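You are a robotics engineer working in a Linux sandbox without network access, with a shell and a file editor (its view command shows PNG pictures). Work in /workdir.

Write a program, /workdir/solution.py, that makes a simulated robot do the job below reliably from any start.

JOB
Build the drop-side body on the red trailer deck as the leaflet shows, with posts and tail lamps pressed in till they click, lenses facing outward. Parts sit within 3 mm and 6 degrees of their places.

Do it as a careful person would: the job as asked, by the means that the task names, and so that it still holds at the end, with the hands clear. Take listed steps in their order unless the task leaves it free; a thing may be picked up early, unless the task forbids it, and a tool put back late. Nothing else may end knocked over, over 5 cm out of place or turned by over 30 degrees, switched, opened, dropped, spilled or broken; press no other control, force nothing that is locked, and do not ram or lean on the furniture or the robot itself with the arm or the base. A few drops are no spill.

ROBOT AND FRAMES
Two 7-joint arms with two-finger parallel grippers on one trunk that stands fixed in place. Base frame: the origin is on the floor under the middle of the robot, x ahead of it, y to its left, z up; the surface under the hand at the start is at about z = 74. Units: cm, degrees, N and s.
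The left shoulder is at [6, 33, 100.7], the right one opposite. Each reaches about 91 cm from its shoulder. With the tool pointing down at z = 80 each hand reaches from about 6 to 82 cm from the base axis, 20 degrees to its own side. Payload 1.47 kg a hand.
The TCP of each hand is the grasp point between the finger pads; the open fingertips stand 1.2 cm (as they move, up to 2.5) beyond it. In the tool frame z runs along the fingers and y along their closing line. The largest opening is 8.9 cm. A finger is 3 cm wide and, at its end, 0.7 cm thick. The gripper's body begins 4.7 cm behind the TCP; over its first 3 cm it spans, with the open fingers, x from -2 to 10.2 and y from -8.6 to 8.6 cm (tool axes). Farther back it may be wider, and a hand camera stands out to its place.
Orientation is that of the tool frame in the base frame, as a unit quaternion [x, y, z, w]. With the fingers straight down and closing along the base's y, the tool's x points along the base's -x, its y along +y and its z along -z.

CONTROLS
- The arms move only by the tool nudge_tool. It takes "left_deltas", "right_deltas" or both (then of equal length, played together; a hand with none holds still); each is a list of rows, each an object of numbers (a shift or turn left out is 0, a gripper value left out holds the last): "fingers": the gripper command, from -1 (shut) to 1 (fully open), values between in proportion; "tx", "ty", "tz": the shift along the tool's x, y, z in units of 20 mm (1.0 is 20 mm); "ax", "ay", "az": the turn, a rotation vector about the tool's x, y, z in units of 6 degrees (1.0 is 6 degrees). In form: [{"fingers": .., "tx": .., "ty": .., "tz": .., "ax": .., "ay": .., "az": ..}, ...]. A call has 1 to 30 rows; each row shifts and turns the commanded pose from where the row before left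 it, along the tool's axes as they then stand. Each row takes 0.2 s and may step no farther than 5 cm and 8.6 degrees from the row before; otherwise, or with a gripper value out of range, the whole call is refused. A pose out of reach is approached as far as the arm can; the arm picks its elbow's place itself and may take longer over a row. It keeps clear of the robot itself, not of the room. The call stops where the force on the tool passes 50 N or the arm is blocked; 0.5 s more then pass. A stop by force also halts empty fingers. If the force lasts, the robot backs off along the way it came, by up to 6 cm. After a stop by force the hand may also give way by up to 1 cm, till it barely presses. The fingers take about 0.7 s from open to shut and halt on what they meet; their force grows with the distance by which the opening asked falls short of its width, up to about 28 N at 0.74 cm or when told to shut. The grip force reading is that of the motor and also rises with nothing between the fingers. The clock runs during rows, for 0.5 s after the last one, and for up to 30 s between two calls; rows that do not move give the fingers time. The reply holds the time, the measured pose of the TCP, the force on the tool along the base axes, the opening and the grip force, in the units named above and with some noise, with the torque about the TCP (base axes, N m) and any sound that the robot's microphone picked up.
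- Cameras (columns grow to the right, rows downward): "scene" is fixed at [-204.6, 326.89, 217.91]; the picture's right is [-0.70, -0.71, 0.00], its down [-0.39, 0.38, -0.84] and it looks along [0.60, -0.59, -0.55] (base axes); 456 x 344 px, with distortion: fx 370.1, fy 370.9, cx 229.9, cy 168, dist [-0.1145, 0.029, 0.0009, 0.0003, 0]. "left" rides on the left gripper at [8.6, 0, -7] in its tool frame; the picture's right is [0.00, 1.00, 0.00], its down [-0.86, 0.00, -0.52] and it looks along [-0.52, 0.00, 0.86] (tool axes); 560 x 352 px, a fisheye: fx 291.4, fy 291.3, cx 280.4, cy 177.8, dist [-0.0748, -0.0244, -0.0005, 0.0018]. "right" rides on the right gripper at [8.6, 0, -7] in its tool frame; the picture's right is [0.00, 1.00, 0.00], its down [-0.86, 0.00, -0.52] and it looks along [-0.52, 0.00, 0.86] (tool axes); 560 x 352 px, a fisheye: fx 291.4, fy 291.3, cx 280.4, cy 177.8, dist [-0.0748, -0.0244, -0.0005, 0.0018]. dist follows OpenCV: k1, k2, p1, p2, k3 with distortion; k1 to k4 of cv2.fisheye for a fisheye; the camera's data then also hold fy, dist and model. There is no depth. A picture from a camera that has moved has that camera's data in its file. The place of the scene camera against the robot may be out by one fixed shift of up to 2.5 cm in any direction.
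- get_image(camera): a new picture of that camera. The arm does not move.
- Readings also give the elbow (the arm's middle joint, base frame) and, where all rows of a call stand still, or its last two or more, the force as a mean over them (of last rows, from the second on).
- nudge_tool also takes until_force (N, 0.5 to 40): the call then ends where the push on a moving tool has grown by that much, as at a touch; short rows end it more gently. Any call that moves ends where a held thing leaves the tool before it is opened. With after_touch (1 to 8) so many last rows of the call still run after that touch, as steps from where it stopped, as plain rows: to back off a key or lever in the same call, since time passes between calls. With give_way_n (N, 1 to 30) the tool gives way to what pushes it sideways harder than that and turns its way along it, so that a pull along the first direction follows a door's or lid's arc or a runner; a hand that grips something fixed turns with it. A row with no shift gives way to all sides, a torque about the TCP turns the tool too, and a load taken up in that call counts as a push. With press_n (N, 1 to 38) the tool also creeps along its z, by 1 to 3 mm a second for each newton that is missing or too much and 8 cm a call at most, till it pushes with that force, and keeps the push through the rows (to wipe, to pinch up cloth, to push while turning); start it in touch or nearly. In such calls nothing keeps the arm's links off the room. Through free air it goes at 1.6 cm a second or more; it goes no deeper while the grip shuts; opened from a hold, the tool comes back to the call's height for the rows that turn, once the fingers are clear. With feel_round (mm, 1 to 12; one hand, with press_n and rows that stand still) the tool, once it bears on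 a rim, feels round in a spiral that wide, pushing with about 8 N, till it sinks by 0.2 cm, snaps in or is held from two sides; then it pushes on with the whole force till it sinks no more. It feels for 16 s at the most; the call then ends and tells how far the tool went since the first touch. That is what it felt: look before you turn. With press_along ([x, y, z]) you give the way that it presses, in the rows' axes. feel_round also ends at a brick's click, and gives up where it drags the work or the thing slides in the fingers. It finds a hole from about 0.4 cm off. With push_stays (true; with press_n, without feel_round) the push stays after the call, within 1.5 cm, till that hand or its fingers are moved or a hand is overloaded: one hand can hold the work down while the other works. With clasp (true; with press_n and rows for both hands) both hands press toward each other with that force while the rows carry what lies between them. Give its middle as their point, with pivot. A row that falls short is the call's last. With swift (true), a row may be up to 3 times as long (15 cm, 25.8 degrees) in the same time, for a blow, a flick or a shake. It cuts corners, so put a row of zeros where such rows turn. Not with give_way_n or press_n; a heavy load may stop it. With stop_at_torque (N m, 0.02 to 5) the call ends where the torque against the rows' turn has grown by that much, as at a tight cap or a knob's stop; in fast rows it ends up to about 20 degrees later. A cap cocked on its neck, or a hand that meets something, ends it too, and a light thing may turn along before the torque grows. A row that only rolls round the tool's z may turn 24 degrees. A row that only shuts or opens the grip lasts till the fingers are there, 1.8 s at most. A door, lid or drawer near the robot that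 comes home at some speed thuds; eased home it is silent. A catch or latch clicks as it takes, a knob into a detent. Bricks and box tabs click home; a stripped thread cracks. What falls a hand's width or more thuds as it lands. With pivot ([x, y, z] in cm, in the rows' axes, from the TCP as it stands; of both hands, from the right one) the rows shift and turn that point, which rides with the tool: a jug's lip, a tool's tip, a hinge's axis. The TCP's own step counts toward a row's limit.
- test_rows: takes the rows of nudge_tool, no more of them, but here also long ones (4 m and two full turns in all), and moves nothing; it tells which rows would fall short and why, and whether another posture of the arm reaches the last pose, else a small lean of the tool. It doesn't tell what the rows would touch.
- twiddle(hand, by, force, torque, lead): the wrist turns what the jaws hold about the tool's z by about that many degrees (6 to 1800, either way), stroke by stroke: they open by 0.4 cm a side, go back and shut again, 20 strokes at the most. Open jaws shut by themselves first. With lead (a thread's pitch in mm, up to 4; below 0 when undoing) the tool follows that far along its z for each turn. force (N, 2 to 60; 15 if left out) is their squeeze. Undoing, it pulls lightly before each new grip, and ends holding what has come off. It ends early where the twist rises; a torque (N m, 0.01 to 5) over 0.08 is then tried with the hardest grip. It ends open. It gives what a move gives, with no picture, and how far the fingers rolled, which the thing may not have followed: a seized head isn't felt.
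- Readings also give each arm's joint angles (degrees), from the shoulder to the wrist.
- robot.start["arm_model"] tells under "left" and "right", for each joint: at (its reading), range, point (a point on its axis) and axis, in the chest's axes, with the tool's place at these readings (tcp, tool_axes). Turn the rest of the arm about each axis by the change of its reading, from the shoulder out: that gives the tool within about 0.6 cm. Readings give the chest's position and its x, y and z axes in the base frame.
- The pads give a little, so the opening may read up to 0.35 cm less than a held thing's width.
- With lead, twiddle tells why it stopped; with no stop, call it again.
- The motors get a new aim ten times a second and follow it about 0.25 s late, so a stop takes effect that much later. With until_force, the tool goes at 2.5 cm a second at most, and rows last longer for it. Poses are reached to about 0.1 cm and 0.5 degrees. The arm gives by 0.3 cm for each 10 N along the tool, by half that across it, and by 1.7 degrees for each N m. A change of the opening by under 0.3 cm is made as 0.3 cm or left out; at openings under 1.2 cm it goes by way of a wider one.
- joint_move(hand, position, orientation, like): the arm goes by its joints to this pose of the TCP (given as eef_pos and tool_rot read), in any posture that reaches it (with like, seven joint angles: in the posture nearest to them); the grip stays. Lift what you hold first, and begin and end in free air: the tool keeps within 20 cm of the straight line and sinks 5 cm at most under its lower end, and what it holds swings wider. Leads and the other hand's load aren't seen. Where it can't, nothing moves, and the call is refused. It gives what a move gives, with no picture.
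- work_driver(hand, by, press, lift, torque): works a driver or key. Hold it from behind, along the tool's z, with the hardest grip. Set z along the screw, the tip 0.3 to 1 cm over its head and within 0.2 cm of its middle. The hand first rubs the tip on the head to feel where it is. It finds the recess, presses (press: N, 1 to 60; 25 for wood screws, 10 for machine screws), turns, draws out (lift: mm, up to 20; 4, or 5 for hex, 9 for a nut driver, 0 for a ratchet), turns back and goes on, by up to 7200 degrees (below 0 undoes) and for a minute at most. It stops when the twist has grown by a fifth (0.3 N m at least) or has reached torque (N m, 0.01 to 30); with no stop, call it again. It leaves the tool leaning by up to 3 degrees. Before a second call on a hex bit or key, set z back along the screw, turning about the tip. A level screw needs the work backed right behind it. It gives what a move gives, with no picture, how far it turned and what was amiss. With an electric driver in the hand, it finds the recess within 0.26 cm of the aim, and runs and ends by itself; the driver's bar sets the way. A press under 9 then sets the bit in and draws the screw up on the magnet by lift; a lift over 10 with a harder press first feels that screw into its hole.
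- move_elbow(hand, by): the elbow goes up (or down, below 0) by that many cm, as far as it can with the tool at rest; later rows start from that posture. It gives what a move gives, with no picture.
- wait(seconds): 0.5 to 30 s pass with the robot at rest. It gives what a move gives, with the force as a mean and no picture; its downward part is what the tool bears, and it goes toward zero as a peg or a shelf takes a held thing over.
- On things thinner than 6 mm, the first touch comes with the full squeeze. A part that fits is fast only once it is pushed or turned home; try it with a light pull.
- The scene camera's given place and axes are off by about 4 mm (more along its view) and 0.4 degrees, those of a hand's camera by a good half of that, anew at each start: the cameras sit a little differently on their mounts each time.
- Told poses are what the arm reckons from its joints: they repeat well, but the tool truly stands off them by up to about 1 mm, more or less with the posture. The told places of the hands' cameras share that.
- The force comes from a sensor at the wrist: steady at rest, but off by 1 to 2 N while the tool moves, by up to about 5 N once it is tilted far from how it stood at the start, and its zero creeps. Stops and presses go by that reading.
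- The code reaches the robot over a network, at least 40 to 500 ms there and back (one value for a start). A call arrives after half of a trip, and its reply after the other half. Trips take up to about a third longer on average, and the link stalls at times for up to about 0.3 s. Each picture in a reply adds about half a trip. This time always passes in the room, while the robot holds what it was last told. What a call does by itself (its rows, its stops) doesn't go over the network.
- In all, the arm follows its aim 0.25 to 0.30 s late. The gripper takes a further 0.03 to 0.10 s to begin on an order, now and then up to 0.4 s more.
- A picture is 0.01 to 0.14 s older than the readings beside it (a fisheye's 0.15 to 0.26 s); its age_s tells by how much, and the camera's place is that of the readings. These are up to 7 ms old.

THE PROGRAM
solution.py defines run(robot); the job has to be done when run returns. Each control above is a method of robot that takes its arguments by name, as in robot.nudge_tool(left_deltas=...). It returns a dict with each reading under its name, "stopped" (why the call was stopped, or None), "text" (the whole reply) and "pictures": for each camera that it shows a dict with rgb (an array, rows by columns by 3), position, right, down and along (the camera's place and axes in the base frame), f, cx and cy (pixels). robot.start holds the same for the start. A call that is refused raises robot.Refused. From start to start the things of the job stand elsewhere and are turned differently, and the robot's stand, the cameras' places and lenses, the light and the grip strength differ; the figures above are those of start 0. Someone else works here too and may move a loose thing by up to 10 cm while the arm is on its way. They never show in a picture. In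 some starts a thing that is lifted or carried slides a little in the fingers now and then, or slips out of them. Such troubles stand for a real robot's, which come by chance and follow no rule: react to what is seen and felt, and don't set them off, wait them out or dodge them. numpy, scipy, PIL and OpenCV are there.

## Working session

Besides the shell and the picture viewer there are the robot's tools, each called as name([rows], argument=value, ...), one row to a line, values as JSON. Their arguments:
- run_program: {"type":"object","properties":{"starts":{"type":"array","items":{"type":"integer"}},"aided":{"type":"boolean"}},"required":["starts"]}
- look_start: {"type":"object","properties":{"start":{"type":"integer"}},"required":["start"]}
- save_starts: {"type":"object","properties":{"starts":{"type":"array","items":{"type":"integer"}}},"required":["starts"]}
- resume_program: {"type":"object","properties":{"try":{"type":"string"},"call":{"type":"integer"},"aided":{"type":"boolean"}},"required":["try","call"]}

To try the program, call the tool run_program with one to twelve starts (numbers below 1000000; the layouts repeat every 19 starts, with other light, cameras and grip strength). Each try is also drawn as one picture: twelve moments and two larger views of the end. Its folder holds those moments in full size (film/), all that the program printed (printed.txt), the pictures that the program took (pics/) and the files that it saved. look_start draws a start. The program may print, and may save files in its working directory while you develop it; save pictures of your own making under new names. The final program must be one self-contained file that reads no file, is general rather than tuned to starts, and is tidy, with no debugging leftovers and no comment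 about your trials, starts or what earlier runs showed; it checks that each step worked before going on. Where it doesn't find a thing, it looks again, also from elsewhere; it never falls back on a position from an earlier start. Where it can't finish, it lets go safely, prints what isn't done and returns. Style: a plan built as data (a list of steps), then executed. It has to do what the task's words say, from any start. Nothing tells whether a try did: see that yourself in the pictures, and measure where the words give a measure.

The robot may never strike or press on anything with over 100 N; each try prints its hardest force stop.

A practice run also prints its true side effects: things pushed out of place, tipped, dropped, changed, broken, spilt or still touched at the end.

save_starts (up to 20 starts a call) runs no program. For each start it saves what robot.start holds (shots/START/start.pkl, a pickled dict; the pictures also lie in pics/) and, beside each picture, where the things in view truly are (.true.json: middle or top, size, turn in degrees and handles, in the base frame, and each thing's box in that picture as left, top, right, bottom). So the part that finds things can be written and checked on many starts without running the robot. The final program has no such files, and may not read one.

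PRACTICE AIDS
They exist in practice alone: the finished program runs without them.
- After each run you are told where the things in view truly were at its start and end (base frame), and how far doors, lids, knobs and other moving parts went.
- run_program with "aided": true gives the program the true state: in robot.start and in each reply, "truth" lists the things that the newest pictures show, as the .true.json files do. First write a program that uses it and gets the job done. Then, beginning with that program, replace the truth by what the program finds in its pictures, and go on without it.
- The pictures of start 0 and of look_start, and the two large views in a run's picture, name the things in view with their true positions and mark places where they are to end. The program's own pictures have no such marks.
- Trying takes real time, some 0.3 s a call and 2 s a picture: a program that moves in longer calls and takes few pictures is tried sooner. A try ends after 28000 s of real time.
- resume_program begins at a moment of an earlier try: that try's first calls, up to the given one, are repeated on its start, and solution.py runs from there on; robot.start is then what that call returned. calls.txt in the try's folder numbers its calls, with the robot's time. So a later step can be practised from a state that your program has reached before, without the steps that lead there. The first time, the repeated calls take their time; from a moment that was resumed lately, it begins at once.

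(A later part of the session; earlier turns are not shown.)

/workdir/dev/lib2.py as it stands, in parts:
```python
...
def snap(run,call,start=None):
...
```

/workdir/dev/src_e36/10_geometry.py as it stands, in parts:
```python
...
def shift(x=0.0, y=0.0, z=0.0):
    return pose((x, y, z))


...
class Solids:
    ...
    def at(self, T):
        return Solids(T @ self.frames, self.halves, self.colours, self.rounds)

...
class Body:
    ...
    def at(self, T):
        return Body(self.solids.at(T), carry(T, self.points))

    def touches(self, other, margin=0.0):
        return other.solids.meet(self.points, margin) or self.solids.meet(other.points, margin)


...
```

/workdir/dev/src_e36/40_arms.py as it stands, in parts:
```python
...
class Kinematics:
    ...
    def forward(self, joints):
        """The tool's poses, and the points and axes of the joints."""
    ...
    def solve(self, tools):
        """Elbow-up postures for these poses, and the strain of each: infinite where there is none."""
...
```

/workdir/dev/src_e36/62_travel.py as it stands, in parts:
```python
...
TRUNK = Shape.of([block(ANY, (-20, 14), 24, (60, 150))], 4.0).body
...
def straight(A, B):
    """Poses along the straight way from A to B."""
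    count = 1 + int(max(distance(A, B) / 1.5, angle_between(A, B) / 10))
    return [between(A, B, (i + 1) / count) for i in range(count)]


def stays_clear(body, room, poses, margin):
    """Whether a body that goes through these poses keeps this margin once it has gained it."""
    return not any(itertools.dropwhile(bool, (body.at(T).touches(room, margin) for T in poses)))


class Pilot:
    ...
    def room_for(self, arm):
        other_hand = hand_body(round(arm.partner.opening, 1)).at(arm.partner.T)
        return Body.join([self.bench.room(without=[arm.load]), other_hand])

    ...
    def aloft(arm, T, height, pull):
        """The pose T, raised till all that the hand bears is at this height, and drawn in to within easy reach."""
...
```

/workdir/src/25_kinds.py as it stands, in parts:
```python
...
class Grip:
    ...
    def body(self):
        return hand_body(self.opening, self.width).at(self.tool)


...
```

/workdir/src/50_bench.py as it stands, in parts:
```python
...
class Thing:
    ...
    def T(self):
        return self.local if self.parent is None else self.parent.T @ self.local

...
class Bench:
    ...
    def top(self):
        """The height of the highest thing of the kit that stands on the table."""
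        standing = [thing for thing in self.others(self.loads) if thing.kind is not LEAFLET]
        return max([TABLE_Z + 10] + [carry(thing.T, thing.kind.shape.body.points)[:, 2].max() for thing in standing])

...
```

```bash
cd /workdir; ls runs/046_start123 | head -20; grep -n "no clear way" runs/046_start123/log.txt | head -3; tail -90 runs/046_start123/log.txt | cut -c1-200 | head -70
```

```text
calls.txt
film
film.png
log.txt
pics
printed.txt
s_0031.pkl
s_0062.pkl
s_0092.pkl
s_0109.pkl
s_0126.pkl
s_0144.pkl
s_0159.pkl
s_0175.pkl
s_0191.pkl
s_0207.pkl
s_0222.pkl
s_0241.pkl
s_0261.pkl
s_0262.pkl
392:  TROUBLE there is no clear way for the left hand
395:  TROUBLE there is no clear way for the left hand
398:  TROUBLE there is no clear way for the left hand
   #229 t544 l fing0.0 [63.65 19.24 79.98] e [-0.01 0.07 -0.01] 0.2 F [-1.  0.  1.] w0.58  
   #230 t546 l slide u9 [63.60 19.22 83.01] e [-0.06 0.05 0.02] 0.2 F [-1.  0. -0.] w0.58  
SEAT side panel left lean 0 at [41.43 -5.17 78.60] real 524
   #231 t548 l slide [63.62 19.18 92.93] e [-0.04 0.01 -0.08] 0.2 F [-1.  1.  0.] w0.58  
   #232 t550 l swing [41.44 -5.07 93.02] e [-0.03 0.05 0.02] 0.2 F [-1.  1.  0.] w0.58  
   #233 t552 l slide u7 [41.44 -5.14 90.79] e [-0.03 -0.02 -0.01] 0.2 F [-1.  0.  0.] w0.58  
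   #234 look l 042
  fit deck [0.06 0.28 -0.02 0.02 0.01 -0.02] 0.88 481
  fit load [0.00 0.00 0.01 0.00 -0.09 0.01] 0.00 0
   #235 t554 l slide [41.53 -4.86 90.26] e [-0.00 -0.02 -0.03] 0.2 F [-1.  1.  0.] w0.58  
   #236 t559 l slide u5 [41.48 -4.90 83.79] e [-0.05 -0.06 0.60] 0.2 F [-2. -2.  1.] w0.58 stopped in row 24 (left): UF 
  inserted True [-0.05 -0.06 -0.00]
   #237 t560 l fing2.2 [41.53 -4.81 83.76] e [-0.00 0.03 -0.04] 0.2 F [-1.  1.  0.] w2.20  
   #238 t562 l slide [39.49 -4.81 91.81] e [-0.03 0.04 0.01] 0.2 F [-1.  0.  0.] w2.20  
   #239 t564 l fing8.9 [39.53 -4.80 91.81] e [0.01 0.05 0.01] 0.2 F [-1.  0.  0.] w8.89  
   #240 t567 l swing [45.84 -8.88 95.08] e [-0.05 -0.03 0.03] 0.2 F [-1.  1.  0.] w8.89  
   #241 look l 043
  fit deck [0.01 -0.05 -0.00 -0.03 -0.00 0.14] 0.85 772
  fit side panel [-0.00 -0.10 -0.04 -1.44 -0.12 -0.05] 0.78 81
  misfit 0.10 1.4
== resume at 241
TAKE side panel left lean 0 at [66.95 19.08 74.79] real 542
   #242 t570 l fing2.2 [45.87 -8.85 95.07] e [-0.02 0.00 0.02] 0.2 F [-1.  0.  0.] w2.16  
   #243 t573 l swing [64.95 19.10 90.41] e [-0.00 0.02 0.02] 0.3 F [-0.  0.  0.] w2.16  
   #244 t574 l slide u7 [64.93 19.10 88.01] e [-0.02 0.02 0.02] 0.3 F [-0.  0.  0.] w2.16  
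   #245 look l 044
  fit panel comb [-0.03 0.01 -0.03 0.01 0.00 -0.02] 0.75 551
  fit side panel [0.00 0.01 -0.00 0.25 0.02 0.07] 0.79 82
   #246 t579 l slide u7 [66.91 19.10 80.00] e [-0.01 0.01 0.05] 0.2 F [-1.  0.  0.] w2.16  
   #247 t581 l fing0.0 [66.90 19.11 79.99] e [-0.02 0.02 0.04] 0.2 F [-1.  0.  1.] w0.58  
   #248 t583 l slide u9 [66.85 19.08 82.94] e [-0.07 -0.01 -0.01] 0.3 F [-1.  1.  0.] w0.58  
SEAT side panel left lean 0 at [30.88 -16.91 78.59] real 552
   #249 t585 l slide [66.88 19.08 93.06] e [-0.04 -0.01 0.03] 0.1 F [-0.  0.  0.] w0.58  
   #250 t589 l swing [30.89 -16.92 93.06] e [0.02 0.01 0.03] 0.2 F [-1.  0.  0.] w0.58  
   #251 t591 l slide u7 [30.84 -16.92 90.87] e [-0.03 0.01 0.05] 0.2 F [-1.  0.  0.] w0.58  
   #252 look l 045
  fit deck [-0.07 -0.05 -0.01 0.02 0.01 -0.08] 0.90 498
  fit load [0.00 0.00 0.01 0.00 -0.17 0.02] 0.00 0
   #253 t593 l slide [30.80 -17.00 90.32] e [-0.00 -0.02 0.00] 0.4 F [-0.  0.  0.] w0.58  
   #254 t598 l slide u5 [30.80 -17.02 83.79] e [-0.00 -0.04 0.57] 0.4 F [-1.  1.  1.] w0.58 stopped in row 24 (left): UF 
  inserted True [-0.00 -0.04 -0.03]
   #255 t600 l fing2.2 [30.80 -17.02 83.78] e [-0.00 -0.04 -0.01] 0.3 F [-1.  0.  1.] w2.20  
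   #256 t602 l slide [28.78 -17.02 91.80] e [-0.03 -0.04 0.01] 0.4 F [-0.  1.  0.] w2.20  
   #257 t603 l fing8.9 [28.80 -17.01 91.75] e [-0.01 -0.03 -0.04] 0.3 F [-0.  0.  0.] w8.89  
   #258 t606 l slide [34.65 -2.04 91.74] e [0.03 0.03 -0.05] 0.4 F [-1.  1.  0.] w8.89  
   #259 t612 l swing [38.51 13.13 92.98] e [-0.02 0.00 -0.04] 0.1 F [-1.  0.  1.] w8.89  
   #260 t624 l slide u7 [23.78 -10.75 92.99] e [-0.05 -0.05 -0.03] 0.1 F [-1.  0.  0.] w8.89  
   #261 look l 046
  fit deck [-0.06 0.04 -0.00 0.02 -0.01 -0.03] 0.87 612
  fit side panel [-0.00 0.11 -0.01 1.46 0.09 -0.04] 0.92 80
  misfit 0.11 1.5
== resume at 261
TAKE side panel left lean 0 at [70.22 18.99 74.76] real 580
   #262 t627 l fing2.2 [23.79 -10.72 92.98] e [-0.04 -0.02 -0.04] 0.1 F [-1.  0.  1.] w2.23  
  TROUBLE there is no clear way for the left hand
== resume at 262
TAKE side panel left lean 0 at [70.22 18.99 74.76] real 582
  TROUBLE there is no clear way for the left hand
== resume at 262
TAKE side panel left lean 0 at [70.22 18.99 74.76] real 583
  TROUBLE there is no clear way for the left hand
== resume at 262
TAKE side panel left lean 0 at [70.22 18.99 74.76] real 584
  TROUBLE there is no clear way for the left hand
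== resume at 262
TAKE side panel left lean 0 at [70.22 18.99 74.76] real 585
  TROUBLE there is no clear way for the left hand
== resume at 262
TAKE side panel left lean 15 at [70.22 18.99 74.76] real 586
  TROUBLE there is no clear way for the left hand
```

```bash
cd /workdir; cat src/40_arms.py; cat src/50_bench.py
```

```text
# ---------------------------------------------------------------- the arms

WRIST = 24.7  # how far the wrist's middle lies behind the TCP


class Trouble(Exception):
    """A move did not go as planned; planning anew may help."""


class Impasse(Exception):
    """The job cannot be finished."""


class Kinematics:
    """The joints of one arm.  Every method works on many postures at once."""

    def __init__(self, start, hand):
        model = start["arm_model"][hand]
        chest = pose(start["chest position"], np.array(start["chest axes"]).T)
        self.rest, self.limits = np.array(model["at"]), np.array(model["range"])
        self.points, self.axes = carry(chest, model["point"]), unit(np.array(model["axis"]) @ chest[:3, :3].T)
        self.tool = chest @ pose(model["tcp"], Rotation.from_matrix(np.array(model["tool_axes"]).T).as_matrix())
        self.shoulder = self.points[0]

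    def forward(self, joints):
        """The tool's poses, and the points and axes of the joints."""
        count = len(joints)
        R, t = np.tile(np.eye(3), (count, 1, 1)), np.zeros((count, 3))
        points, axes = np.empty((count, 7, 3)), np.empty((count, 7, 3))
        for i, angle in enumerate(np.radians(joints - self.rest).T):
            points[:, i], axes[:, i] = R @ self.points[i] + t, R @ self.axes[i]
            K = np.cross(np.eye(3), self.axes[i])
            R = R @ (np.eye(3) + np.sin(angle)[:, None, None] * K + (1 - np.cos(angle))[:, None, None] * (K @ K))
            t = points[:, i] - R @ self.points[i]
        tools = np.tile(np.eye(4), (count, 1, 1))
        tools[:, :3, :3], tools[:, :3, 3] = R @ self.tool[:3, :3], R @ self.tool[:3, 3] + t
        return tools, points, axes

    def slack(self, tools):
        """How much farther the arm could stretch at these poses."""
        way = tools[..., :3, 2]
        wrist = tools[..., :3, 3] - WRIST * way - self.shoulder
        along = (wrist * way).sum(axis=-1)
        across = np.sqrt(np.maximum((wrist * wrist).sum(axis=-1) - along ** 2, 0))
        return 64.8 - np.hypot(along, across - 7.6)

    def solve(self, tools):
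        """Elbow-up postures for these poses, and the strain of each: infinite where there is none."""
        tools = np.asarray(tools).reshape(-1, 4, 4)
        joints, strain = np.zeros((len(tools), 7)), np.full(len(tools), np.inf)
        slack = self.slack(tools)
        some = slack > 0.5
        goal, free = tools[some], [0, 1, 3, 4, 5, 6]
        wrist = goal[:, :3, 3] - WRIST * goal[:, :3, 2] - self.shoulder
        q = np.tile([0.0, 15, 0, 90, 0, 70, 0], (len(goal), 1))
        q[:, 0] = np.degrees(np.arctan2(wrist[:, 1], wrist[:, 0])) * self.axes[0, 2]
        now, _, axes = self.forward(q)
        between_x = np.swapaxes(now[:, :3, :3], 1, 2) @ goal[:, :3, :3]
        roll = np.arctan2(between_x[:, 1, 0] - between_x[:, 0, 1], between_x[:, 0, 0] + between_x[:, 1, 1])
        q[:, 6] = np.degrees(roll) * np.sign(self.axes[6] @ self.tool[:3, 2])
        busy = np.ones(len(goal), bool)
        for _ in range(30):
            if not busy.any():
                break
            now, points, axes = self.forward(q[busy])
            twisted = Rotation.from_matrix(goal[busy, :3, :3] @ np.swapaxes(now[:, :3, :3], 1, 2)).as_rotvec()
            error = np.c_[goal[busy, :3, 3] - now[:, :3, 3], 30 * twisted]
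            J = np.concatenate([np.cross(axes, now[:, None, :3, 3] - points), 30 * axes], axis=2)[:, free]
            step = np.degrees(np.linalg.solve(J @ np.swapaxes(J, 1, 2) + np.eye(6), J @ error[..., None])[..., 0])
            step *= np.minimum(1, 25 / (np.abs(step).max(axis=1, keepdims=True) + 1e-9))
            q[np.ix_(busy, free)] += step
            q[:, 3] = np.clip(q[:, 3], 24, 175)
            busy[busy] = np.linalg.norm(error, axis=1) > 0.05
        q[:, [0, 4, 6]] = (q[:, [0, 4, 6]] + 180) % 360 - 180
        margin = np.minimum(q - self.limits[:, 0], self.limits[:, 1] - q).min(axis=1)
        cost = (np.maximum(0, 3 - slack[some]) * 6 + np.maximum(0, 30 - margin) * 0.6
                + np.maximum(0, 35 - q[:, 5]) * 0.6 + np.maximum(0, 12 - q[:, 5]) * 3)
        joints[some], strain[some] = q, np.where(~busy & (margin > 8) & (q[:, 5] > 1), cost, np.inf)
        return joints, strain


class Arm:
    """One arm: its latest readings, the pose that it was last told, its camera and what it holds."""

    def __init__(self, robot, hand):
        self.robot, self.hand = robot, hand
        self.kinematics = Kinematics(robot.start, hand)
        self.side = np.sign(self.kinematics.shoulder[1])
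        self.berth = shift(27, 40 * self.side, 108) @ turn(z=180) @ DOWN  # where it waits while the other works
        self.partner = self.load = self.grip = self.stopped = None
        self.clicked = False
        self.read(robot.start)
        self.aim = self.took_at = self.T
        picture = robot.start["pictures"][hand]
        self.told_mount = self.mount = inverse(self.T) @ camera_pose(picture)
        self.balance = white_balance(picture["rgb"])

    def read(self, reply):
        rotation = Rotation.from_quat(reply[self.hand + "_tool_rot"]).as_matrix()
        self.T = pose(reply[self.hand + "_eef_pos"], rotation)
        self.joints = np.array(reply[self.hand + "_joint angles"], float)
        self.opening = float(reply[self.hand + "_width"])

    def _call(self, control, **arguments):
        """Runs a control, notes its readings and any click, and checks that both hands still have their loads."""
        reply = control(**arguments)
        self.read(reply)
        self.partner.read(reply)
        self.stopped = reply.get("stopped")
        self.clicked |= any(sound in str(reply.get("heard")) for sound in ("snap", "click"))
        for arm in (self, self.partner):
            if arm.load is not None and arm.opening < arm.grip.width and not arm.grip.closes_at(arm.opening):
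                part, arm.load, arm.grip, self.aim = arm.load, None, None, self.T
                part.lose()
                raise Trouble("the %s slipped out of the fingers" % part.kind.name)

    @property
    def body(self):
        """The room that the hand and its load need, in the tool's frame."""
        hand = hand_body(round(self.opening, 1))
        return hand if self.load is None else Body.join([hand, self.load.kind.shape.body.at(self.load.local)])

    @property
    def solids(self):
        return Solids.of(finger_pieces(self.opening) + housing_pieces()).at(self.T)

    @property
    def downward(self):
        """The way down in the tool's axes."""
        return [float(x) for x in -self.T[2, :3]]

    def look(self):
        picture = self.robot.get_image(camera=self.hand)["pictures"][self.hand]
        self.T = camera_pose(picture) @ inverse(self.told_mount)
        return View(self.hand, picture, self.T, self.mount, self.balance, self.opening)

    def _play(self, rows, **options):
        self._call(self.robot.nudge_tool, **{self.hand + "_deltas": rows}, **options)

    def slide(self, *targets, pace=4.0, still=0, **options):
        """Moves the tool in straight lines through the targets, at so many cm a row; False if it was stopped."""
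        rows, passed = [], [self.aim]
        for target in targets:
            count = max(1, int(np.ceil(max(distance(self.aim, target) / pace, angle_between(self.aim, target) / 8))))
            way = [between(self.aim, target, i / count) for i in range(count + 1)]
            rows += [dict(zip(("tx", "ty", "tz", "ax", "ay", "az"),
                              map(float, six_of(inverse(a) @ b) / (2, 2, 2, 6, 6, 6)))) for a, b in zip(way, way[1:])]
            self.aim = target
            passed += way[1:]
        rows += [{"tz": 0.0} for _ in range(still)]
        for first in range(0, len(rows), 30):
            self._play(rows[first:first + 30], **options)
            if self.stopped and "row's line" in self.stopped and targets:
                line = [between(a, b, share) for a, b in zip(passed, passed[1:]) for share in np.linspace(0, 1, 21)]
                self.aim = min(line, key=lambda T: distance(T, self.T))
            elif self.stopped or "press_n" in options:
                self.aim = self.T
            if self.stopped:
                return False
        if distance(self.aim, self.T) > 0.25 or angle_between(self.aim, self.T) > 1.0:
            self.aim = self.T
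        return True

    def set_fingers(self, opening):
        self._play([{"fingers": float(np.clip(2 * opening / WIDE_OPEN - 1, -1, 1))}])
        if self.stopped:
            self.aim = self.T

    def swing(self, target, posture, splits=2):
        """Goes to a pose by the joints, in shorter legs if that is refused; False if it did not get there."""
        try:
            self._call(self.robot.joint_move, hand=self.hand, position=target[:3, 3].tolist(),
                       orientation=Rotation.from_matrix(target[:3, :3]).as_quat().tolist(), like=posture.tolist())
        except self.robot.Refused:
            halfway = (self.joints + posture) / 2
            legs = ((self.kinematics.forward(halfway[None])[0][0], halfway), (target, posture))
            return splits > 0 and all(self.swing(*leg, splits - 1) for leg in legs)
        arrived = not self.stopped and distance(self.T, target) < 1.0
        self.aim = target if arrived else self.T
        return arrived


# ---------------------------------------------------------------- what is where

@dataclass(eq=False)
class Thing:
    """A thing on the bench.  It rides with its parent, if it has one: a holder, the deck or an arm."""
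    kind: Kind
    local: np.ndarray
    parent: object = None
    seat: np.ndarray = None  # where it has been fitted
    socket: tuple = None     # the holder and the pose in it that it last left or was about to take
    lost: bool = False
    strayed: bool = False    # whether it has ever been lost
    refits: int = 0          # how often it had to be fitted anew
    clarity: float = 0.5     # the share of its edges that a view has to show to confirm it

    @property
    def T(self):
        return self.local if self.parent is None else self.parent.T @ self.local

    @property
    def centre(self):
        return carry(self.T, self.kind.shape.centre)

    def put(self, T, parent):
        self.local, self.parent, self.lost = (T if parent is None else inverse(parent.T) @ T), parent, False

    def lose(self):
        """Notes that the thing is no longer where it was."""
        if isinstance(self.parent, Thing):
            self.socket = self.socket or (self.parent, self.local)
        self.put(self.T, None)
        self.seat, self.lost, self.strayed = None, True, True


class Bench:
    """All that is known of the table and the things on it.  Until seen, its right end and its back count as taken."""

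    def __init__(self, arms):
        self.arms, self.things, self.deck = arms, [], None
        self.right_end = min([-53] + [arm.body.at(arm.T).points[:, 1].min() - 2 for arm in arms])
        self.clutter = [block(ANY, (86, 120), (-70, 130), (70, 102))]

    @property
    def comb(self):
        return next(thing for thing in self.things if thing.kind is COMB)

    @property
    def loads(self):
        return [arm.load for arm in self.arms if arm.load is not None]

    def add(self, kind, T):
        thing = Thing(kind, T)
        self.things += [thing] + [Thing(part, local, thing) for part, local in kind.load]
        return thing

    def family(self, thing):
        return [thing] + [other for other in self.things if other.parent is thing]

    def shape_of(self, thing):
        """The shape of a thing together with all that it bears."""
        return Shape.group([(member.kind.shape, inverse(thing.T) @ member.T) for member in self.family(thing)])

    def others(self, without):
        return [thing for thing in self.things if thing not in without and not thing.lost]

    def solids(self, without=()):
        return Solids.join([TABLE] + [thing.kind.shape.solids.at(thing.T) for thing in self.others(without)])

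    def wall(self, gap=0.0, top=200.0):
        return block(ANY, (-30, 120), (-100, self.right_end - gap), (TABLE_Z - 4, top))

    def scenery(self, without=()):
        """All that the cameras may see: the known things, the clutter and what lies around the table."""
        around = [FOREGROUND, self.wall(WALL_GAP), self.wall(top=TABLE_Z + 0.02)]
        return Solids.join([self.solids(without), Solids.of(self.clutter + around)])

    def room(self, without=()):
        """All that a hand has to keep clear of, apart from the other hand."""
        fixed = Solids.join([TABLE, Solids.of(self.clutter + [self.wall()])])
        tops = fixed.frames[:, :3, 3] + fixed.halves * UP
        return Body.join([Body(fixed, tops)] + [thing.kind.shape.body.at(thing.T) for thing in self.others(without)])

    def top(self):
        """The height of the highest thing of the kit that stands on the table."""
        standing = [thing for thing in self.others(self.loads) if thing.kind is not LEAFLET]
        return max([TABLE_Z + 10] + [carry(thing.T, thing.kind.shape.body.points)[:, 2].max() for thing in standing])

    def floors(self, point):
        """The heights of the flat tops around a point, on which a part that falls there can come to lie."""
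        boards = [thing.kind.shape.solids.subset([0]).at(thing.T) for thing in self.others(()) if not thing.kind.entry]
        foot = np.array([[point[0], point[1], TABLE_Z]])
        return [TABLE_Z] + [board.frames[0, 2, 3] + board.halves[0, 2] for board in boards
                            if board.frames[0, 2, 2] > 0.99 and board.gaps(foot)[0, 0] < 12]
```

```bash
cd /workdir; cat src/70_builder.py; cat dev/trace.py
```

```text
# ---------------------------------------------------------------- building

CLICK_FORCES = (26, 34)
STUCK_FORCE = 9  # less than it takes to lift a corner of the deck
ATTEMPTS = 12


class Builder:
    """Carries out the moves of the parts, and checks each."""

    def __init__(self, robot):
        left, right = arms = [Arm(robot, hand) for hand in HANDS]
        left.partner, right.partner = right, left
        self.bench = Bench(arms)
        self.pilot = Pilot(self.bench)
        self.scout = Scout(self.bench, self.pilot)
        self.dragged = np.zeros(3)  # how far the comb has been pulled from its place

    # ---- holding and letting go

    def grasp(self, thing, move):
        """Brings the open hand to its grip and shuts it."""
        arm, grip = move.arm, move.grip
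        if arm.partner.load is None:
            self.pilot.park(arm.partner)
        if abs(arm.opening - grip.opening) > 0.2:
            arm.set_fingers(grip.opening)
        self.pilot.travel(arm, hover(thing.T @ grip.tool))
        self.scout.confirm_part(arm.look(), thing)
        tool = thing.T @ grip.tool
        arrived = arm.slide(threshold(tool), tool, pace=1.0, until_force=7) or distance(arm.T, tool) < 0.25
        if arrived:
            arm.set_fingers(0)
        if not (arrived and grip.closes_at(arm.opening)):
            self.withdraw(arm, grip.opening)
            raise Trouble("the fingers missed the %s" % thing.kind.name)

    @staticmethod
    def withdraw(arm, opening):
        """Opens the fingers so far and backs the hand away."""
        arm.load = arm.grip = None
        arm.set_fingers(opening)
        arm.slide(threshold(arm.aim), hover(arm.aim), pace=1.5)

    @staticmethod
    def lift(arm, height):
        """Raises the hand with its load; False if that is stuck."""
        return arm.slide(moved(arm.aim, height * UP), pace=1.0, until_force=STUCK_FORCE)

    def release(self, arm, parent):
        arm.load.put(arm.load.T, parent)
        self.withdraw(arm, arm.grip.opening)

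    @staticmethod
    def adopt(move):
        """Of the symmetric ways to describe how the part is held, takes the one that this move has."""
        arm, part = move.arm, move.arm.load
        part.local, arm.grip = part.kind.twin_near(part.local, inverse(move.grip.tool)), move.grip

    # ---- the moves

    def take(self, part, move):
        """Takes the part from where it lies or from the other hand."""
        arm, giver = move.arm, part.parent
        if part.kind is POLE and giver not in (move.arm.partner, self.bench.deck):
            self.scout.misfit(self.scout.side_view(arm, part), part)
        self.grasp(part, move)
        part.socket, part.seat = (giver, part.local) if isinstance(giver, Thing) else None, None
        off = six_of(inverse(arm.T) @ part.T @ move.grip.tool) * (1, 0, 1, 0, 1, 0)
        part.put(arm.T @ twist(off) @ inverse(move.grip.tool), arm)
        arm.load, arm.grip, arm.took_at = part, move.grip, arm.T
        if isinstance(giver, Arm):
            self.withdraw(giver, giver.grip.opening)
            self.pilot.park(giver)
        elif not self.lift(arm, part.kind.entry + 1.8 if giver is self.bench.deck else 3.0):
            self.release(arm, giver)
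            raise Trouble("the %s is stuck" % part.kind.name)

    def offer(self, part, move):
        """Holds the part out to the other hand."""
        arm = part.parent
        self.pilot.park(arm.partner)
        self.pilot.travel(arm, move.place @ move.grip.tool)
        self.scout.confirm_load(arm.look(), arm)

    def rest(self, part, move):
        """Lays the part down gently."""
        arm = move.arm
        self.adopt(move)
        self.pilot.park(arm.partner)
        self.pilot.travel(arm, moved(move.place @ inverse(part.local), 2.5 * UP))
        self.scout.confirm_load(arm.look(), arm)
        goal = move.place @ inverse(part.local)
        arm.slide(moved(goal, 1.5 * UP), moved(goal, -0.5 * UP), pace=0.25, until_force=2.5)
        self.release(arm, None)
        part.put(moved(move.place, -0.04 * UP), None)

    def drag(self, holder, move):
        """Slides a holder over the table."""
        arm, by = move.arm, move.place[:3, 3] - holder.T[:3, 3]
        self.grasp(holder, move)
        start, body = arm.aim, self.bench.shape_of(holder).body.at(holder.T)
        leaning = [thing for thing in self.bench.things if thing.kind.entry and thing.parent is None
                   and thing.kind.shape.body.at(thing.T).touches(body, 0.6)]
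        arm.slide(moved(start, drag_corner(by)), moved(start, by), pace=0.5, until_force=12)
        gone = (arm.T - start)[:3, 3] * (1, 1, 0)
        holder.put(moved(holder.T, gone), None)
        self.dragged += gone
        self.withdraw(arm, move.grip.opening)
        for part in leaning:
            part.lose()
        if leaning:
            raise Trouble("the %s had to be pulled from under a part" % holder.kind.name)
        if np.linalg.norm(gone) < 0.5 * np.linalg.norm(by):
            raise Trouble("the %s does not budge" % holder.kind.name)

    def sweep(self, part, move):
        """Pulls the part along with the shut fingers pressed on it; it then has to be looked for."""
        arm, tool = move.arm, part.T @ move.grip.tool
        self.pilot.park(arm.partner)
        arm.set_fingers(0)
        self.pilot.travel(arm, hover(tool))
        if not arm.slide(threshold(tool), moved(tool, 0.5 * UP), moved(tool, -1.5 * UP), pace=0.4, until_force=2.5):
            arm.slide(moved(arm.aim, (move.place - part.T)[:3, 3]), pace=0.3, press_n=4, press_along=arm.downward)
        arm.slide(moved(arm.aim, 3 * UP), hover(moved(arm.aim, 2 * UP)), pace=1.5)
        part.put(move.place, None)
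        part.lose()
        raise Trouble("the %s had to be pulled into the open" % part.kind.name)

    def seat(self, part, move):
        """Lines the part up with its seat by the camera, lowers it in, presses it home if it clicks, and lets go."""
        arm, deck, entry = move.arm, self.bench.deck, part.kind.entry
        self.adopt(move)
        self.pilot.park(arm.partner)
        for attempt in range(3):
            self.pilot.travel(arm, moved(deck.T @ move.seat @ inverse(part.local), (entry + 1.8) * UP))
            view = arm.look()
            self.scout.confirm(view, deck, (deck.T @ move.seat)[:3, 3])
            from_holder = part.socket is not None and part.socket[0] is not deck
            loosely_known = part.kind is POLE or (part.kind.is_long and not from_holder)
            self.scout.confirm_load(view, arm, in_doubt=attempt > 0 or loosely_known)
            goal, part.socket = deck.T @ move.seat @ inverse(part.local), (deck, move.seat)
            sag = max(0.0, (goal - deck.T @ move.seat @ move.grip.tool)[2, 3]) if part.kind.clicks else 0.0
            if self.insert(arm, goal, part.kind, sag) or not self.lift(arm, goal[2, 3] + entry + 1.8 - arm.aim[2, 3]):
                break
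        else:
            raise Trouble("the %s does not go in" % part.kind.name)
        if part.kind.clicks:
            self.press(arm, CLICK_FORCES)
        self.release(arm, deck)
        part.local = move.seat
        if part.kind.clicks and not arm.clicked:
            self.scout.misfit(arm.look(), part)
            self.press_from_above(arm, part)
            part.local = move.seat
        self.check_seat(part, move)

    @staticmethod
    def insert(arm, goal, kind, sag):
        """Lowers the part into its socket, feeling for it if it lands on the rim; True if it got low enough.

        The part seems to have sunk in the fingers by sag; that counts only once the socket has been felt.
        """
        def height():
            return arm.T[2, 3] - goal[2, 3]

        enough = min(0.9, 0.6 * kind.entry + 0.1 * kind.clicks)
        arm.slide(moved(goal, (kind.entry + 1.3) * UP), pace=1.0)
        arm.clicked, landed = False, np.inf
        while landed - height() > 0.3:
            arm.slide(moved(arm.aim, (goal[2, 3] - 0.6 - arm.aim[2, 3]) * UP), pace=0.3, until_force=5)
            landed = height()
            if landed + sag > enough:
                arm.slide(still=4, press_n=8, feel_round=4, press_along=arm.downward)
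            if np.linalg.norm((arm.T - goal)[:2, 3]) > (1.0 if kind.clicks else 0.55):
                break
            if height() + (0 if "sank" in str(arm.stopped) else sag) <= enough:
                return True
        return False

    @staticmethod
    def press(arm, forces):
        """Pushes down, harder each time, till a click is heard, and eases off after each push."""
        for force in forces:
            bottom = moved(arm.aim, -4.0 * UP)
            if not arm.clicked and arm.slide(bottom, pace=0.15, until_force=force):
                arm.aim = bottom
                arm.slide(moved(bottom, (arm.T - bottom)[2, 3] * UP), pace=0.5)

    def press_from_above(self, arm, part):
        """Pushes a part home with the shut fingers."""
        top = carry(part.T, part.kind.shape.face_points)[:, 2].max()
        tool = moved(arm.aim, np.r_[part.T[:2, 3], top + 1.5] - carry(arm.aim, (0, 0, fingertip(0))))
        arm.set_fingers(0)
        self.pilot.travel(arm, tool)
        arm.slide(moved(tool, -2.0 * UP), pace=0.3, until_force=5)
        self.press(arm, CLICK_FORCES)
        arm.slide(tool, hover(tool), pace=1.5)

    def check_seat(self, part, move):
        """Counts the part as fitted if it has clicked, or if the camera shows it in its place."""
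        arm = move.arm
        if not (part.kind.clicks and arm.clicked):
            view = self.scout.checking_view(arm, part)
            if np.divide(self.scout.misfit(view, part), part.kind.slack).max() > 1 + 0.15 * part.refits:
                part.refits += 1
                raise Trouble("the %s does not sit right" % part.kind.name)
        part.local = part.seat = move.seat

    # ---- working through the plan

    def open_seats(self, step):
        return [seat for seat in step.seats if not any(thing.seat is seat for thing in self.bench.things)]

    def next_moves(self, step, shunned):
        """The part of this step that is to be moved next, and its moves."""
        bench, seats, held = self.bench, self.open_seats(step), self.bench.loads
        parts = held or sorted((thing for thing in bench.things if thing.kind is step.kind and thing.seat is None),
                               key=lambda part: part.T[0, 3])
        loose = [part for part in parts if part.parent is None]
        plans = itertools.chain(((part, plan_moves(bench, part, seats, shunned)) for part in parts),
                                ((part, plan_set_down(bench, part.parent)) for part in held),
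                                ((part, plan_clearing(bench, part) or plan_sweep(bench, part)) for part in loose))
        for part, moves in plans:
            if moves:
                return part, moves
        raise Impasse("no hand can bring a %s to its place" % step.kind.name)

    def recover(self):
        """Finds what is lost, and whatever that has knocked off the trailer."""
        while any(thing.lost for thing in self.bench.things):
            for thing in self.bench.things:
                if thing.lost:
                    self.scout.find_again(thing)
            if not self.bench.loads:
                self.scout.inspect()

    def persist(self, work, attempts=ATTEMPTS):
        """Does a piece of work, beginning anew after each trouble."""
        for _ in range(attempts):
            try:
                self.recover()
                return work()
            except Trouble as trouble:
                reason = str(trouble)
                print("Trying again:", reason)
        raise Impasse(reason)

    def fit_part(self, steps, shunned):
        """Fits one more part, and returns it: the one in hand, else one for the first of the steps that wants one."""
        step = next(step for step in steps
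                    if self.open_seats(step) and all(part.kind is step.kind for part in self.bench.loads))
        wanting = len(self.open_seats(step))
        while len(self.open_seats(step)) >= wanting:
            part, moves = self.next_moves(step, shunned)
            for move in moves:
                shunned.append(move.grip)
                getattr(self, move.act)(self.bench.comb if move.act == "drag" else part, move)
                shunned.pop()
        return part

    def return_comb(self):
        """Pushes the comb back to about where it stood."""
        def left_over(by):
            return np.linalg.norm(self.dragged + by)

        shifts = [np.array([x, y, 0.0]) for x in range(15) for y in range(-14, 15)]
        while left_over(0) > 2.5:
            helpful = sorted((by for by in shifts if left_over(by) < left_over(0) - 1), key=left_over)
            move = next(drags(self.bench, self.bench.comb, helpful), None)
            if move is None:
                return
            self.drag(self.bench.comb, move)

    def carry_out(self, step):
        """Fits the parts of a step.  After a mishap, or if the plan says so, it puts back what has come loose."""
        steps = PLAN[:PLAN.index(step) + 1]
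        for _ in range(len(step.seats) + ATTEMPTS):
            if not any(map(self.open_seats, steps)):
                break
            part = self.persist(partial(self.fit_part, steps, []))
            if part.strayed or (step.looked_over and not self.open_seats(step)):
                self.persist(self.scout.inspect)
        else:
            raise Impasse("parts keep coming loose")
        if not any(thing.parent is self.bench.comb for thing in self.bench.things):
            with suppress(Impasse):
                self.persist(self.return_comb, 3)

    def stand_back(self):
        """Lays down whatever a hand still holds, and takes both hands away."""
        for arm in self.bench.arms:
            if_possible = suppress(Trouble, arm.robot.Refused)
            with if_possible:
                for move in plan_set_down(self.bench, arm) if arm.load is not None else []:
                    self.rest(arm.load, move)
            with if_possible:
                if arm.load is not None:
                    arm.slide(moved(arm.aim, (TABLE_Z - arm.aim[2, 3]) * UP), pace=0.5, until_force=3)
                    self.release(arm, None)
            with if_possible:
                self.pilot.park(arm)


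def run(robot):
    builder = Builder(robot)
    try:
        builder.scout.survey(robot.start["pictures"])
        for step in PLAN:
            builder.carry_out(step)
    except Exception as reason:  # whatever ends the work, the hands still let go safely
        print("Stopped: %s." % reason)
    builder.stand_back()
    for step in PLAN:
        if builder.open_seats(step):
            print("Not done: %d x %s." % (len(builder.open_seats(step)), step.kind.name))


import pickle, time, traceback, os
np.set_printoptions(precision=2,suppress=True,linewidth=190)
LOG=open('log.txt','w',buffering=1); T0=time.time(); COUNT={'call':0,'pic':0}; CTX={}
def log(*a): print(*a,file=LOG)
def f2(v): return '['+' '.join('%.2f'%x for x in v)+']'
def wrap(cls,name,before=None,after=None):
    raw=cls.__dict__[name] if isinstance(cls,type) else globals()[name]; old=raw.__func__ if isinstance(raw,staticmethod) else raw
    def new(*a,**k):
        c=before(*a,**k) if before else None
        r=old(*a,**k)
        if after: after(r,c,*a,**k)
        return r
    if isinstance(cls,type): setattr(cls,name,staticmethod(new) if isinstance(raw,staticmethod) else new)
    else: globals()[name]=new
def _call(self,control,**arguments):
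    COUNT['call']+=1
    try: reply=control(**arguments)
    except self.robot.Refused as e: log('   REFUSED',self.hand,str(e)[:200]); raise
    CTX['reply']=reply
    try: _oldcall(self,lambda **k:reply)
    except Trouble: state(self,'DROP',self.T); raise
_oldcall=Arm._call; Arm._call=_call
def brief(t): return (t or '').replace('the force on the tool changed by as much as was asked; the commanded pose now lies on the row\'s line, as far along as the tool got','UF').replace(' hand)',')').replace('the commanded pose','cp')[:230]
def state(a,tag,goal):
    r=CTX.get('reply',{}); log('   #%d t%.0f'%(COUNT['call'],r.get('clock',0)),a.hand[0],tag,f2(a.T[:3,3]),'e',f2(a.T[:3,3]-goal[:3,3]),'%.1f'%angle_between(a.T,goal),'F',np.round(np.array(r.get(a.hand+'_wrist_force',[0,0,0])),0),'w%.2f'%a.opening,brief(a.stopped),r.get('heard') or '')
wrap(Arm,'slide',lambda a,*t,**k:a.aim,lambda r,c,a,*t,**k:state(a,'slide'+''.join(' %s%s'%(n[0],v) for n,v in k.items() if n in('until_force','press_n')),t[-1] if t else c))
wrap(Arm,'swing',None,lambda r,c,a,t,*x:state(a,'swing' if r else 'SWINGFAIL',t))
wrap(Arm,'set_fingers',None,lambda r,c,a,o:state(a,'fing%.1f'%o,a.aim))
def _look(r,c,a):
    COUNT['call']+=1; COUNT['pic']+=1; r.name='%03d'%COUNT['pic']; d=dict(r.__dict__); d['image']=r.image.astype(np.float16); b=CTX.get('bench')
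    if b: d['things']=[(t.kind.name,t.T,type(t.parent).__name__) for t in b.things if not t.lost]; d['truth']=CTX.get('truth'); d['grip']=a.grip and a.grip.tool; d['partner']=(a.partner.T,a.partner.opening)
    pickle.dump(d,open('v_%s.pkl'%r.name,'wb')); log('   #%d look'%COUNT['call'],a.hand[0],r.name)
wrap(Arm,'look',None,_look)
class Spy:
    def __init__(s,r): s.r=r
    def __getattr__(s,k): return getattr(s.r,k)
    def get_image(s,**k):
        r=s.r.get_image(**k); CTX['truth']=r.get('truth'); return r
wrap(Scout,'refit',None,lambda f,c,s,view,thing,freedom,pivot,*a,**k:None if k or len(a)>1 else log('  fit',thing.kind.name,f2(six_of(inverse(thing.T@pivot)@f.T@pivot)),'%.2f %.0f'%(f.support,f.amount)))
wrap(None,'search',None,lambda f,c,cm,shape,rests,colours,*a,**k:log('  search',' '.join('%.2f'%x.merit for x in f[:3]),np.round(carry(f[0].T,shape.centre),1)) if f and not a else None)
wrap(Scout,'refit_load',lambda s,v,a,*x:a.load.T@a.grip.tool,lambda r,c,s,v,a,*x:log('  fit load',f2(six_of(inverse(c)@a.load.T@a.grip.tool)),'0.00 0'))
_sos=Scout.sightings_on_seat
def _sos2(s,part,views):
    for v,f in _sos(s,part,views):
        log('  inspect',part.kind.name,'%.2f %.0f'%(f.support,f.amount),f2(six_of(inverse(part.T)@f.T))); yield v,f
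Scout.sightings_on_seat=_sos2
wrap(Scout,'inspect',lambda s:log('INSPECT'))
wrap(Builder,'lift',None,lambda r,c,*a:r or log('  STUCK'))
wrap(Scout,'misfit',None,lambda r,c,*a:log('  misfit %.2f %.1f'%r))
wrap(Scout,'find_again',lambda s,t:log('  FIND AGAIN',t.kind.name))
def _snap(tag):
    b=CTX['bench']; idx={id(t):i for i,t in enumerate(b.things)}
    pickle.dump(dict(things=[(t.kind.name,t.local,t.parent.hand if isinstance(t.parent,Arm) else idx.get(id(t.parent)),None if t.seat is None else [(i,j) for i,st in enumerate(PLAN) for j,s in enumerate(st.seats) if s is t.seat][0]) for t in b.things],clutter=b.clutter,right_end=b.right_end,voxels=CTX['builder'].scout.clutter.__dict__,
        arms=[(a.mount,a.aim,a.balance,None if a.grip is None else a.load.kind.grips.index(a.grip),a.told_mount) for a in b.arms],start=CTX['start'],dragged=CTX['builder'].dragged,extra=[(t.lost,t.socket and (idx[id(t.socket[0])],t.socket[1])) for t in b.things]),open('s_%04d.pkl'%COUNT['call'],'wb'))
for _n in('take','offer','rest','drag','sweep','seat'):
    wrap(Builder,_n,(lambda n:lambda s,p,m:log('%s %s %s lean %.0f at %s real %.0f'%(n.upper(),p.kind.name,m.arm.hand,np.degrees(np.arccos(np.clip(-(m.place@m.grip.tool)[2,2],-1,1))),f2(m.place[:3,3]),time.time()-T0)))(_n))
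wrap(Builder,'next_moves',lambda s,*a:(_snap(''),log('== resume at',COUNT['call'])))
wrap(Scout,'find_again',lambda s,*a:(_snap(''),log('== resume at',COUNT['call'])))
wrap(Builder,'insert',None,lambda r,c,arm,goal,*a:log('  inserted',r,f2(arm.T[:3,3]-goal[:3,3])))
_oldinit=Trouble.__init__
def _tinit(self,*a): log('  TROUBLE',*a); _oldinit(self,*a)
Trouble.__init__=_tinit
def _init(r,c,s,robot):
    CTX['bench']=s.bench; CTX['builder']=s
wrap(Builder,'__init__',None,_init)
KINDS={k.name:k for k in (DECK,COMB,POST_BLOCK,BOW_RACK,POLE_REST,LEAFLET,TOOLBOX,LAMP,EXTINGUISHER,LAMP_BLOCK,POST,BOW,POLE,SIDE_PANEL,TAILGATE,HEADBOARD)}
_run=run
def _loud(f):
    def g(*a,**k):
        try: return f(*a,**k)
        except (Trouble,Impasse): raise
        except Exception: log(traceback.format_exc()); print(traceback.format_exc()[-600:]); raise
    return g
Builder.carry_out=_loud(Builder.carry_out)
def run(robot):
    if 'arm_model' in robot.start and robot.start['clock']<0.01:
        CTX['start']={k:({h:{q:(x[::64,::64] if q=='rgb' else x) for q,x in p.items()} for h,p in v.items()} if k=='pictures' else v) for k,v in robot.start.items()}
    else:
        d=pickle.load(open(open('/workdir/dev/resume.txt').read().strip(),'rb')); CTX['start']=d['start']; now=robot.start; real=robot
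        class Rb:
            start=d['start']
            def __getattr__(s,k): return getattr(real,k)
        robot=Rb()
        def restore(self,views):
            b=self.bench; b.clutter=d['clutter'][0 if 'right_end' in d else 1:]; b.right_end=d.get('right_end') or d['voxels']['edge']; self.clutter=Clutter.__new__(Clutter); self.clutter.__dict__.update(d['voxels']); b.things=[Thing(KINDS[n],l) for n,l,_,_ in d['things']]; b.deck=b.things[0]; CTX['builder'].dragged=d['dragged']
            for t,(_,_,p,seat) in zip(b.things,d['things']):
                t.parent=None if p is None else b.arms[HANDS.index(p)] if isinstance(p,str) else b.things[p]; t.seat=None if seat is None else PLAN[seat[0]].seats[seat[1]]
                if isinstance(p,str): t.parent.load=t
            for t,(lost,so) in zip(b.things,d['extra']): t.lost=lost; t.socket=so and (b.things[so[0]],so[1]); t.strayed=lost or (t.kind is BOW and t.parent is None)
            for a,(m,aim,bal,g,tm) in zip(b.arms,d['arms']):
                a.read(now); a.mount,a.aim,a.balance,a.told_mount=m,aim,bal,tm; a.grip=None if g is None else a.load.kind.grips[g]
            COUNT['call']=int(open('/workdir/dev/resume.txt').read().strip()[-8:-4])
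        Scout.survey=restore
    try: _run(Spy(robot))
    except Exception: log(traceback.format_exc()); print(traceback.format_exc()[-600:])
    import resource; log('END real %.0f cpu %.0f mem %d'%(time.time()-T0,time.process_time(),resource.getrusage(resource.RUSAGE_SELF).ru_maxrss/1024))

if os.path.exists('/workdir/dev/drop.txt'):
    import random
    DROP=eval(open('/workdir/dev/drop.txt').read()); RND=random.Random()
    def _let_fall(arm,why):
        log('FORCED DROP',arm.load.kind.name,why,f2(arm.load.centre)); arm.load.fallen=getattr(arm.load,'fallen',0)+1
        arm._play([{'fingers':float(min(1,2*(arm.opening+1.0)/WIDE_OPEN-1))},{'tz':0.}]); part=arm.load; arm.load=arm.grip=None; part.lose(); raise Trouble('forced drop')
    _swing=Arm.swing
    def swing(arm,target,q,*x):
        part=arm.load
        if part is not None and not getattr(part,'fallen',0) and RND.random()<DROP.get(part.kind.name,0):
            s=RND.random()*1.15-.15; h=arm.joints+s*(q-arm.joints)
            if s>0: _swing(arm,arm.kinematics.forward(h[None])[0][0],h)
            _let_fall(arm,'swing %.2f'%s)
        return _swing(arm,target,q,*x)
    Arm.swing=swing
    _take=Builder.take
    def take(s,part,move):
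        _take(s,part,move)
        if not getattr(part,'fallen',0) and part.socket and RND.random()<DROP.get(part.kind.name,0)*.3: _let_fall(move.arm,'lift')
    Builder.take=take
    _carry=Builder.carry_out
    def carry_out(s,step):
        while True:
            try: return _carry(s,step)
            except Impasse as e:
                log('GIVE UP',e); s.stand_back()
                loose=[t for t in s.bench.things if t.kind is step.kind and t.seat is None]; t=max(loose,key=lambda t:(t.lost,t.parent is None))
                if t.lost: t.put(shift(0,300,0),None)
                t.seat=s.open_seats(step)[0]
                for o in s.bench.things: o.lost=False
    Builder.carry_out=carry_out
def _found(r,c,s,t):
    s.pilot; tr=[x for x in CTX.get('truth') or [] if t.kind.name.split()[-1] in x['name']]
    x=min(tr,key=lambda x:np.linalg.norm(x['centre']-t.centre)) if tr else None
    log('  FOUND',f2(t.centre),'up',f2(t.T[2,:3]),type(t.parent).__name__,'truth',x and (f2(x['centre']-t.centre),x['tilt']))
wrap(Scout,'find_again',None,_found)
if os.path.exists('/workdir/dev/limit.txt'):
    LEFT=[int(open('/workdir/dev/limit.txt').read())]
    def _count(r,c,*a):
        LEFT[0]-=1
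        if LEFT[0]<=0: raise Impasse('dev limit')
    wrap(Builder,'fit_part',None,_count)
def _tru(t):
    tr=[x for x in CTX.get('truth') or [] if t.kind.name.split()[-1] in x['name']]
    x=min(tr,key=lambda x:np.linalg.norm(x['centre']-t.centre)) if tr else None
    return '' if x is None else 'truth-belief %s'%f2((x['centre']-t.centre)@t.T[:3,:3])
wrap(Scout,'confirm_from_side',lambda s,a:(a.load,a.load.T,a.load.centre),lambda r,c,s,a:log('  SIDE',f2((c[0].centre-c[2])@c[1][:3,:3]),'%.1f'%angle_between(c[1],c[0].T),_tru(c[0])))

if os.path.exists('/workdir/dev/knock.txt'):
    import random
    KNOCK=eval(open('/workdir/dev/knock.txt').read())
    def _knock(r,c,s,steps,sh):
        step=r
        for after,name in list(KNOCK):
            if step.kind.name==after:
                KNOCK.remove((after,name)); b=s.bench; part=[t for t in b.things if t.kind.name==name and t.seat is not None][0]; seat=part.seat
                log('KNOCK',name); part.seat=None; ms=plan_moves(b,part,[seat])
                if not ms: part.seat=seat; log('  cannot'); continue
                arm=ms[0].arm; s.take(part,ms[0]); spot=Router(b,part,[]).free_spots; spot=[p for p in spot if p[2]<75] or spot; rnd=random.Random()
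                goal=moved(arm.aim,spot[0]+(rnd.uniform(-2,2),rnd.uniform(-2,2),part.kind.shape.radius*.5+5)-part.centre)
                with suppress(Trouble): s.pilot.travel(arm,goal)
                arm.load=arm.grip=None; arm.set_fingers(arm.opening+1.5); arm.slide(moved(arm.aim,8*UP))
                part.put(b.deck.T@seat,b.deck); part.local=part.seat=seat; part.socket=(b.deck,seat); r.strayed=True
    wrap(Builder,'fit_part',None,_knock)
```

```bash
cd /workdir/dev; cat > y80.py <<'E'
from lib2 import *
B=snap('046_start123',262); b=B.bench; arm=b.arms[0]; arm.opening=2.2; P=B.pilot
print(arm.aim, arm.joints, arm.kinematics.solve(arm.aim)[1]); print(b.arms[1].aim[:3,3])
room=P.room_for(arm); body=arm.body
for m in (0,.5,1.5,3): print(m,'here touches trunk',body.at(arm.aim).touches(TRUNK,m),'room',body.at(arm.aim).touches(room,m))
target=arm.berth
for back,pull,rise in sorted(itertools.product((0, 12), (0, 8, 16, 28), (3, 8, 15)), key=sum):
    ends=[P.aloft(arm,T@shift(z=-back),b.top()+rise,pull) for T in (arm.aim,target)]
    (first,here,ok),(last,there,reached)=ends
    far=abs(here-arm.joints).max()>60
    if far: here=arm.joints
    swing=arm.kinematics.forward(np.linspace(here,there,3+int(abs(there-here).max()/8)))[0]
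    print(back,pull,rise,first[:3,3],here,ok,far,reached,'trunk',sum(body.at(T).touches(TRUNK,1.5) for T in swing[1:]),'room',sum(body.at(T).touches(room,1.5) for T in swing[1:]),len(swing),'leg',stays_clear(body,room,[arm.aim]+straight(arm.aim,first),0))
print(there)
E
OMP_NUM_THREADS=1 python y80.py; grep -n "" ../runs/046_start123/calls.txt | sed -n 256,264p | cut -c1-300
```

```text
[[ -0.7    0.66   0.26  23.83]
 [  0.62   0.75  -0.23 -10.7 ]
 [ -0.34   0.    -0.94  93.02]
 [  0.     0.     0.     1.  ]] [  70.46   -7.28    0.    137.41  -17.43   33.4  -137.99] [0.96]
[ 27. -40. 108.]
0 here touches trunk True room False
0.5 here touches trunk True room False
1.5 here touches trunk True room False
3 here touches trunk True room False
0 0 3 [ 23.83 -10.7   93.02] [  70.46   -7.28    0.    137.41  -17.43   33.4  -137.99] True False True trunk 1 room 0 17 leg True
0 0 8 [ 23.83 -10.7   95.78] [  70.86   -9.75    0.    135.09  -15.71   38.08 -139.8 ] True False True trunk 1 room 0 18 leg True
0 8 3 [28.03 -3.9  93.02] [  61.02  -16.29    0.    146.8   -12.67   31.15 -150.83] True False True trunk 0 room 0 21 leg True
0 0 15 [ 23.83 -10.7  102.78] [  71.61  -13.87    0.    127.32  -12.94   49.76 -143.12] True False True trunk 1 room 0 18 leg True
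12 0 3 [ 20.76  -7.98 104.3 ] [  74.93  -21.24    0.    131.23  -13.45   53.84 -140.3 ] True False True trunk 2 room 0 18 leg True
0 8 8 [28.03 -3.9  95.78] [  61.4   -18.98    0.    144.26  -11.25   36.34 -152.26] True False True trunk 0 room 0 21 leg True
0 16 3 [38.53 13.13 93.02] [  70.46   -7.28    0.    137.41  -17.43   33.4  -137.99] True True True trunk 2 room 0 21 leg True
12 0 8 [ 20.76  -7.98 104.3 ] [  74.93  -21.24    0.    131.23  -13.45   53.84 -140.3 ] True False True trunk 2 room 0 18 leg True
0 8 15 [ 28.03  -3.9  102.78] [  62.05  -23.25    0.    135.98   -9.12   48.79 -154.7 ] True False True trunk 0 room 0 22 leg True
12 8 3 [ 25.66  -1.65 104.3 ] [  64.01  -30.11    0.    138.61   -9.35   53.26 -153.24] True False True trunk 2 room 0 21 leg True
0 16 8 [38.53 13.13 95.78] [  70.46   -7.28    0.    137.41  -17.43   33.4  -137.99] True True True trunk 2 room 0 21 leg True
12 0 15 [ 20.76  -7.98 104.3 ] [  74.93  -21.24    0.    131.23  -13.45   53.84 -140.3 ] True False True trunk 2 room 0 18 leg True
12 8 8 [ 25.66  -1.65 104.3 ] [  64.01  -30.11    0.    138.61   -9.35   53.26 -153.24] True False True trunk 2 room 0 21 leg True
0 16 15 [ 38.53  13.13 102.78] [  70.46   -7.28    0.    137.41  -17.43   33.4  -137.99] True True True trunk 2 room 0 21 leg True
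0 28 3 [38.53 13.13 93.02] [  70.46   -7.28    0.    137.41  -17.43   33.4  -137.99] True True True trunk 3 room 0 22 leg True
12 16 3 [ 37.91  14.15 104.3 ] [  70.46   -7.28    0.    137.41  -17.43   33.4  -137.99] True True True trunk 2 room 0 21 leg True
12 8 15 [ 25.66  -1.65 104.3 ] [  64.01  -30.11    0.    138.61   -9.35   53.26 -153.24] True False True trunk 2 room 0 21 leg True
0 28 8 [38.53 13.13 95.78] [  70.46   -7.28    0.    137.41  -17.43   33.4  -137.99] True True True trunk 3 room 0 22 leg True
12 16 8 [ 37.91  14.15 104.3 ] [  70.46   -7.28    0.    137.41  -17.43   33.4  -137.99] True True True trunk 2 room 0 21 leg True
0 28 15 [ 38.53  13.13 102.78] [  70.46   -7.28    0.    137.41  -17.43   33.4  -137.99] True True True trunk 3 room 0 22 leg True
12 16 15 [ 37.91  14.15 104.3 ] [  70.46   -7.28    0.    137.41  -17.43   33.4  -137.99] True True True trunk 2 room 0 21 leg True
12 28 3 [ 37.91  14.15 104.3 ] [  70.46   -7.28    0.    137.41  -17.43   33.4  -137.99] True True True trunk 2 room 0 22 leg True
12 28 8 [ 37.91  14.15 104.3 ] [  70.46   -7.28    0.    137.41  -17.43   33.4  -137.99] True True True trunk 2 room 0 22 leg True
12 28 15 [ 37.91  14.15 104.3 ] [  70.46   -7.28    0.    137.41  -17.43   33.4  -137.99] True True True trunk 2 room 0 22 leg True
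[ 16.19 -10.42   0.    89.32  -0.   101.1   16.17]
256:256 605.8 s nudge_tool
257:257 611.5 s joint_move
258:258 623.7 s nudge_tool
259:259 624.0 s get_image
260:260 626.6 s nudge_tool
```

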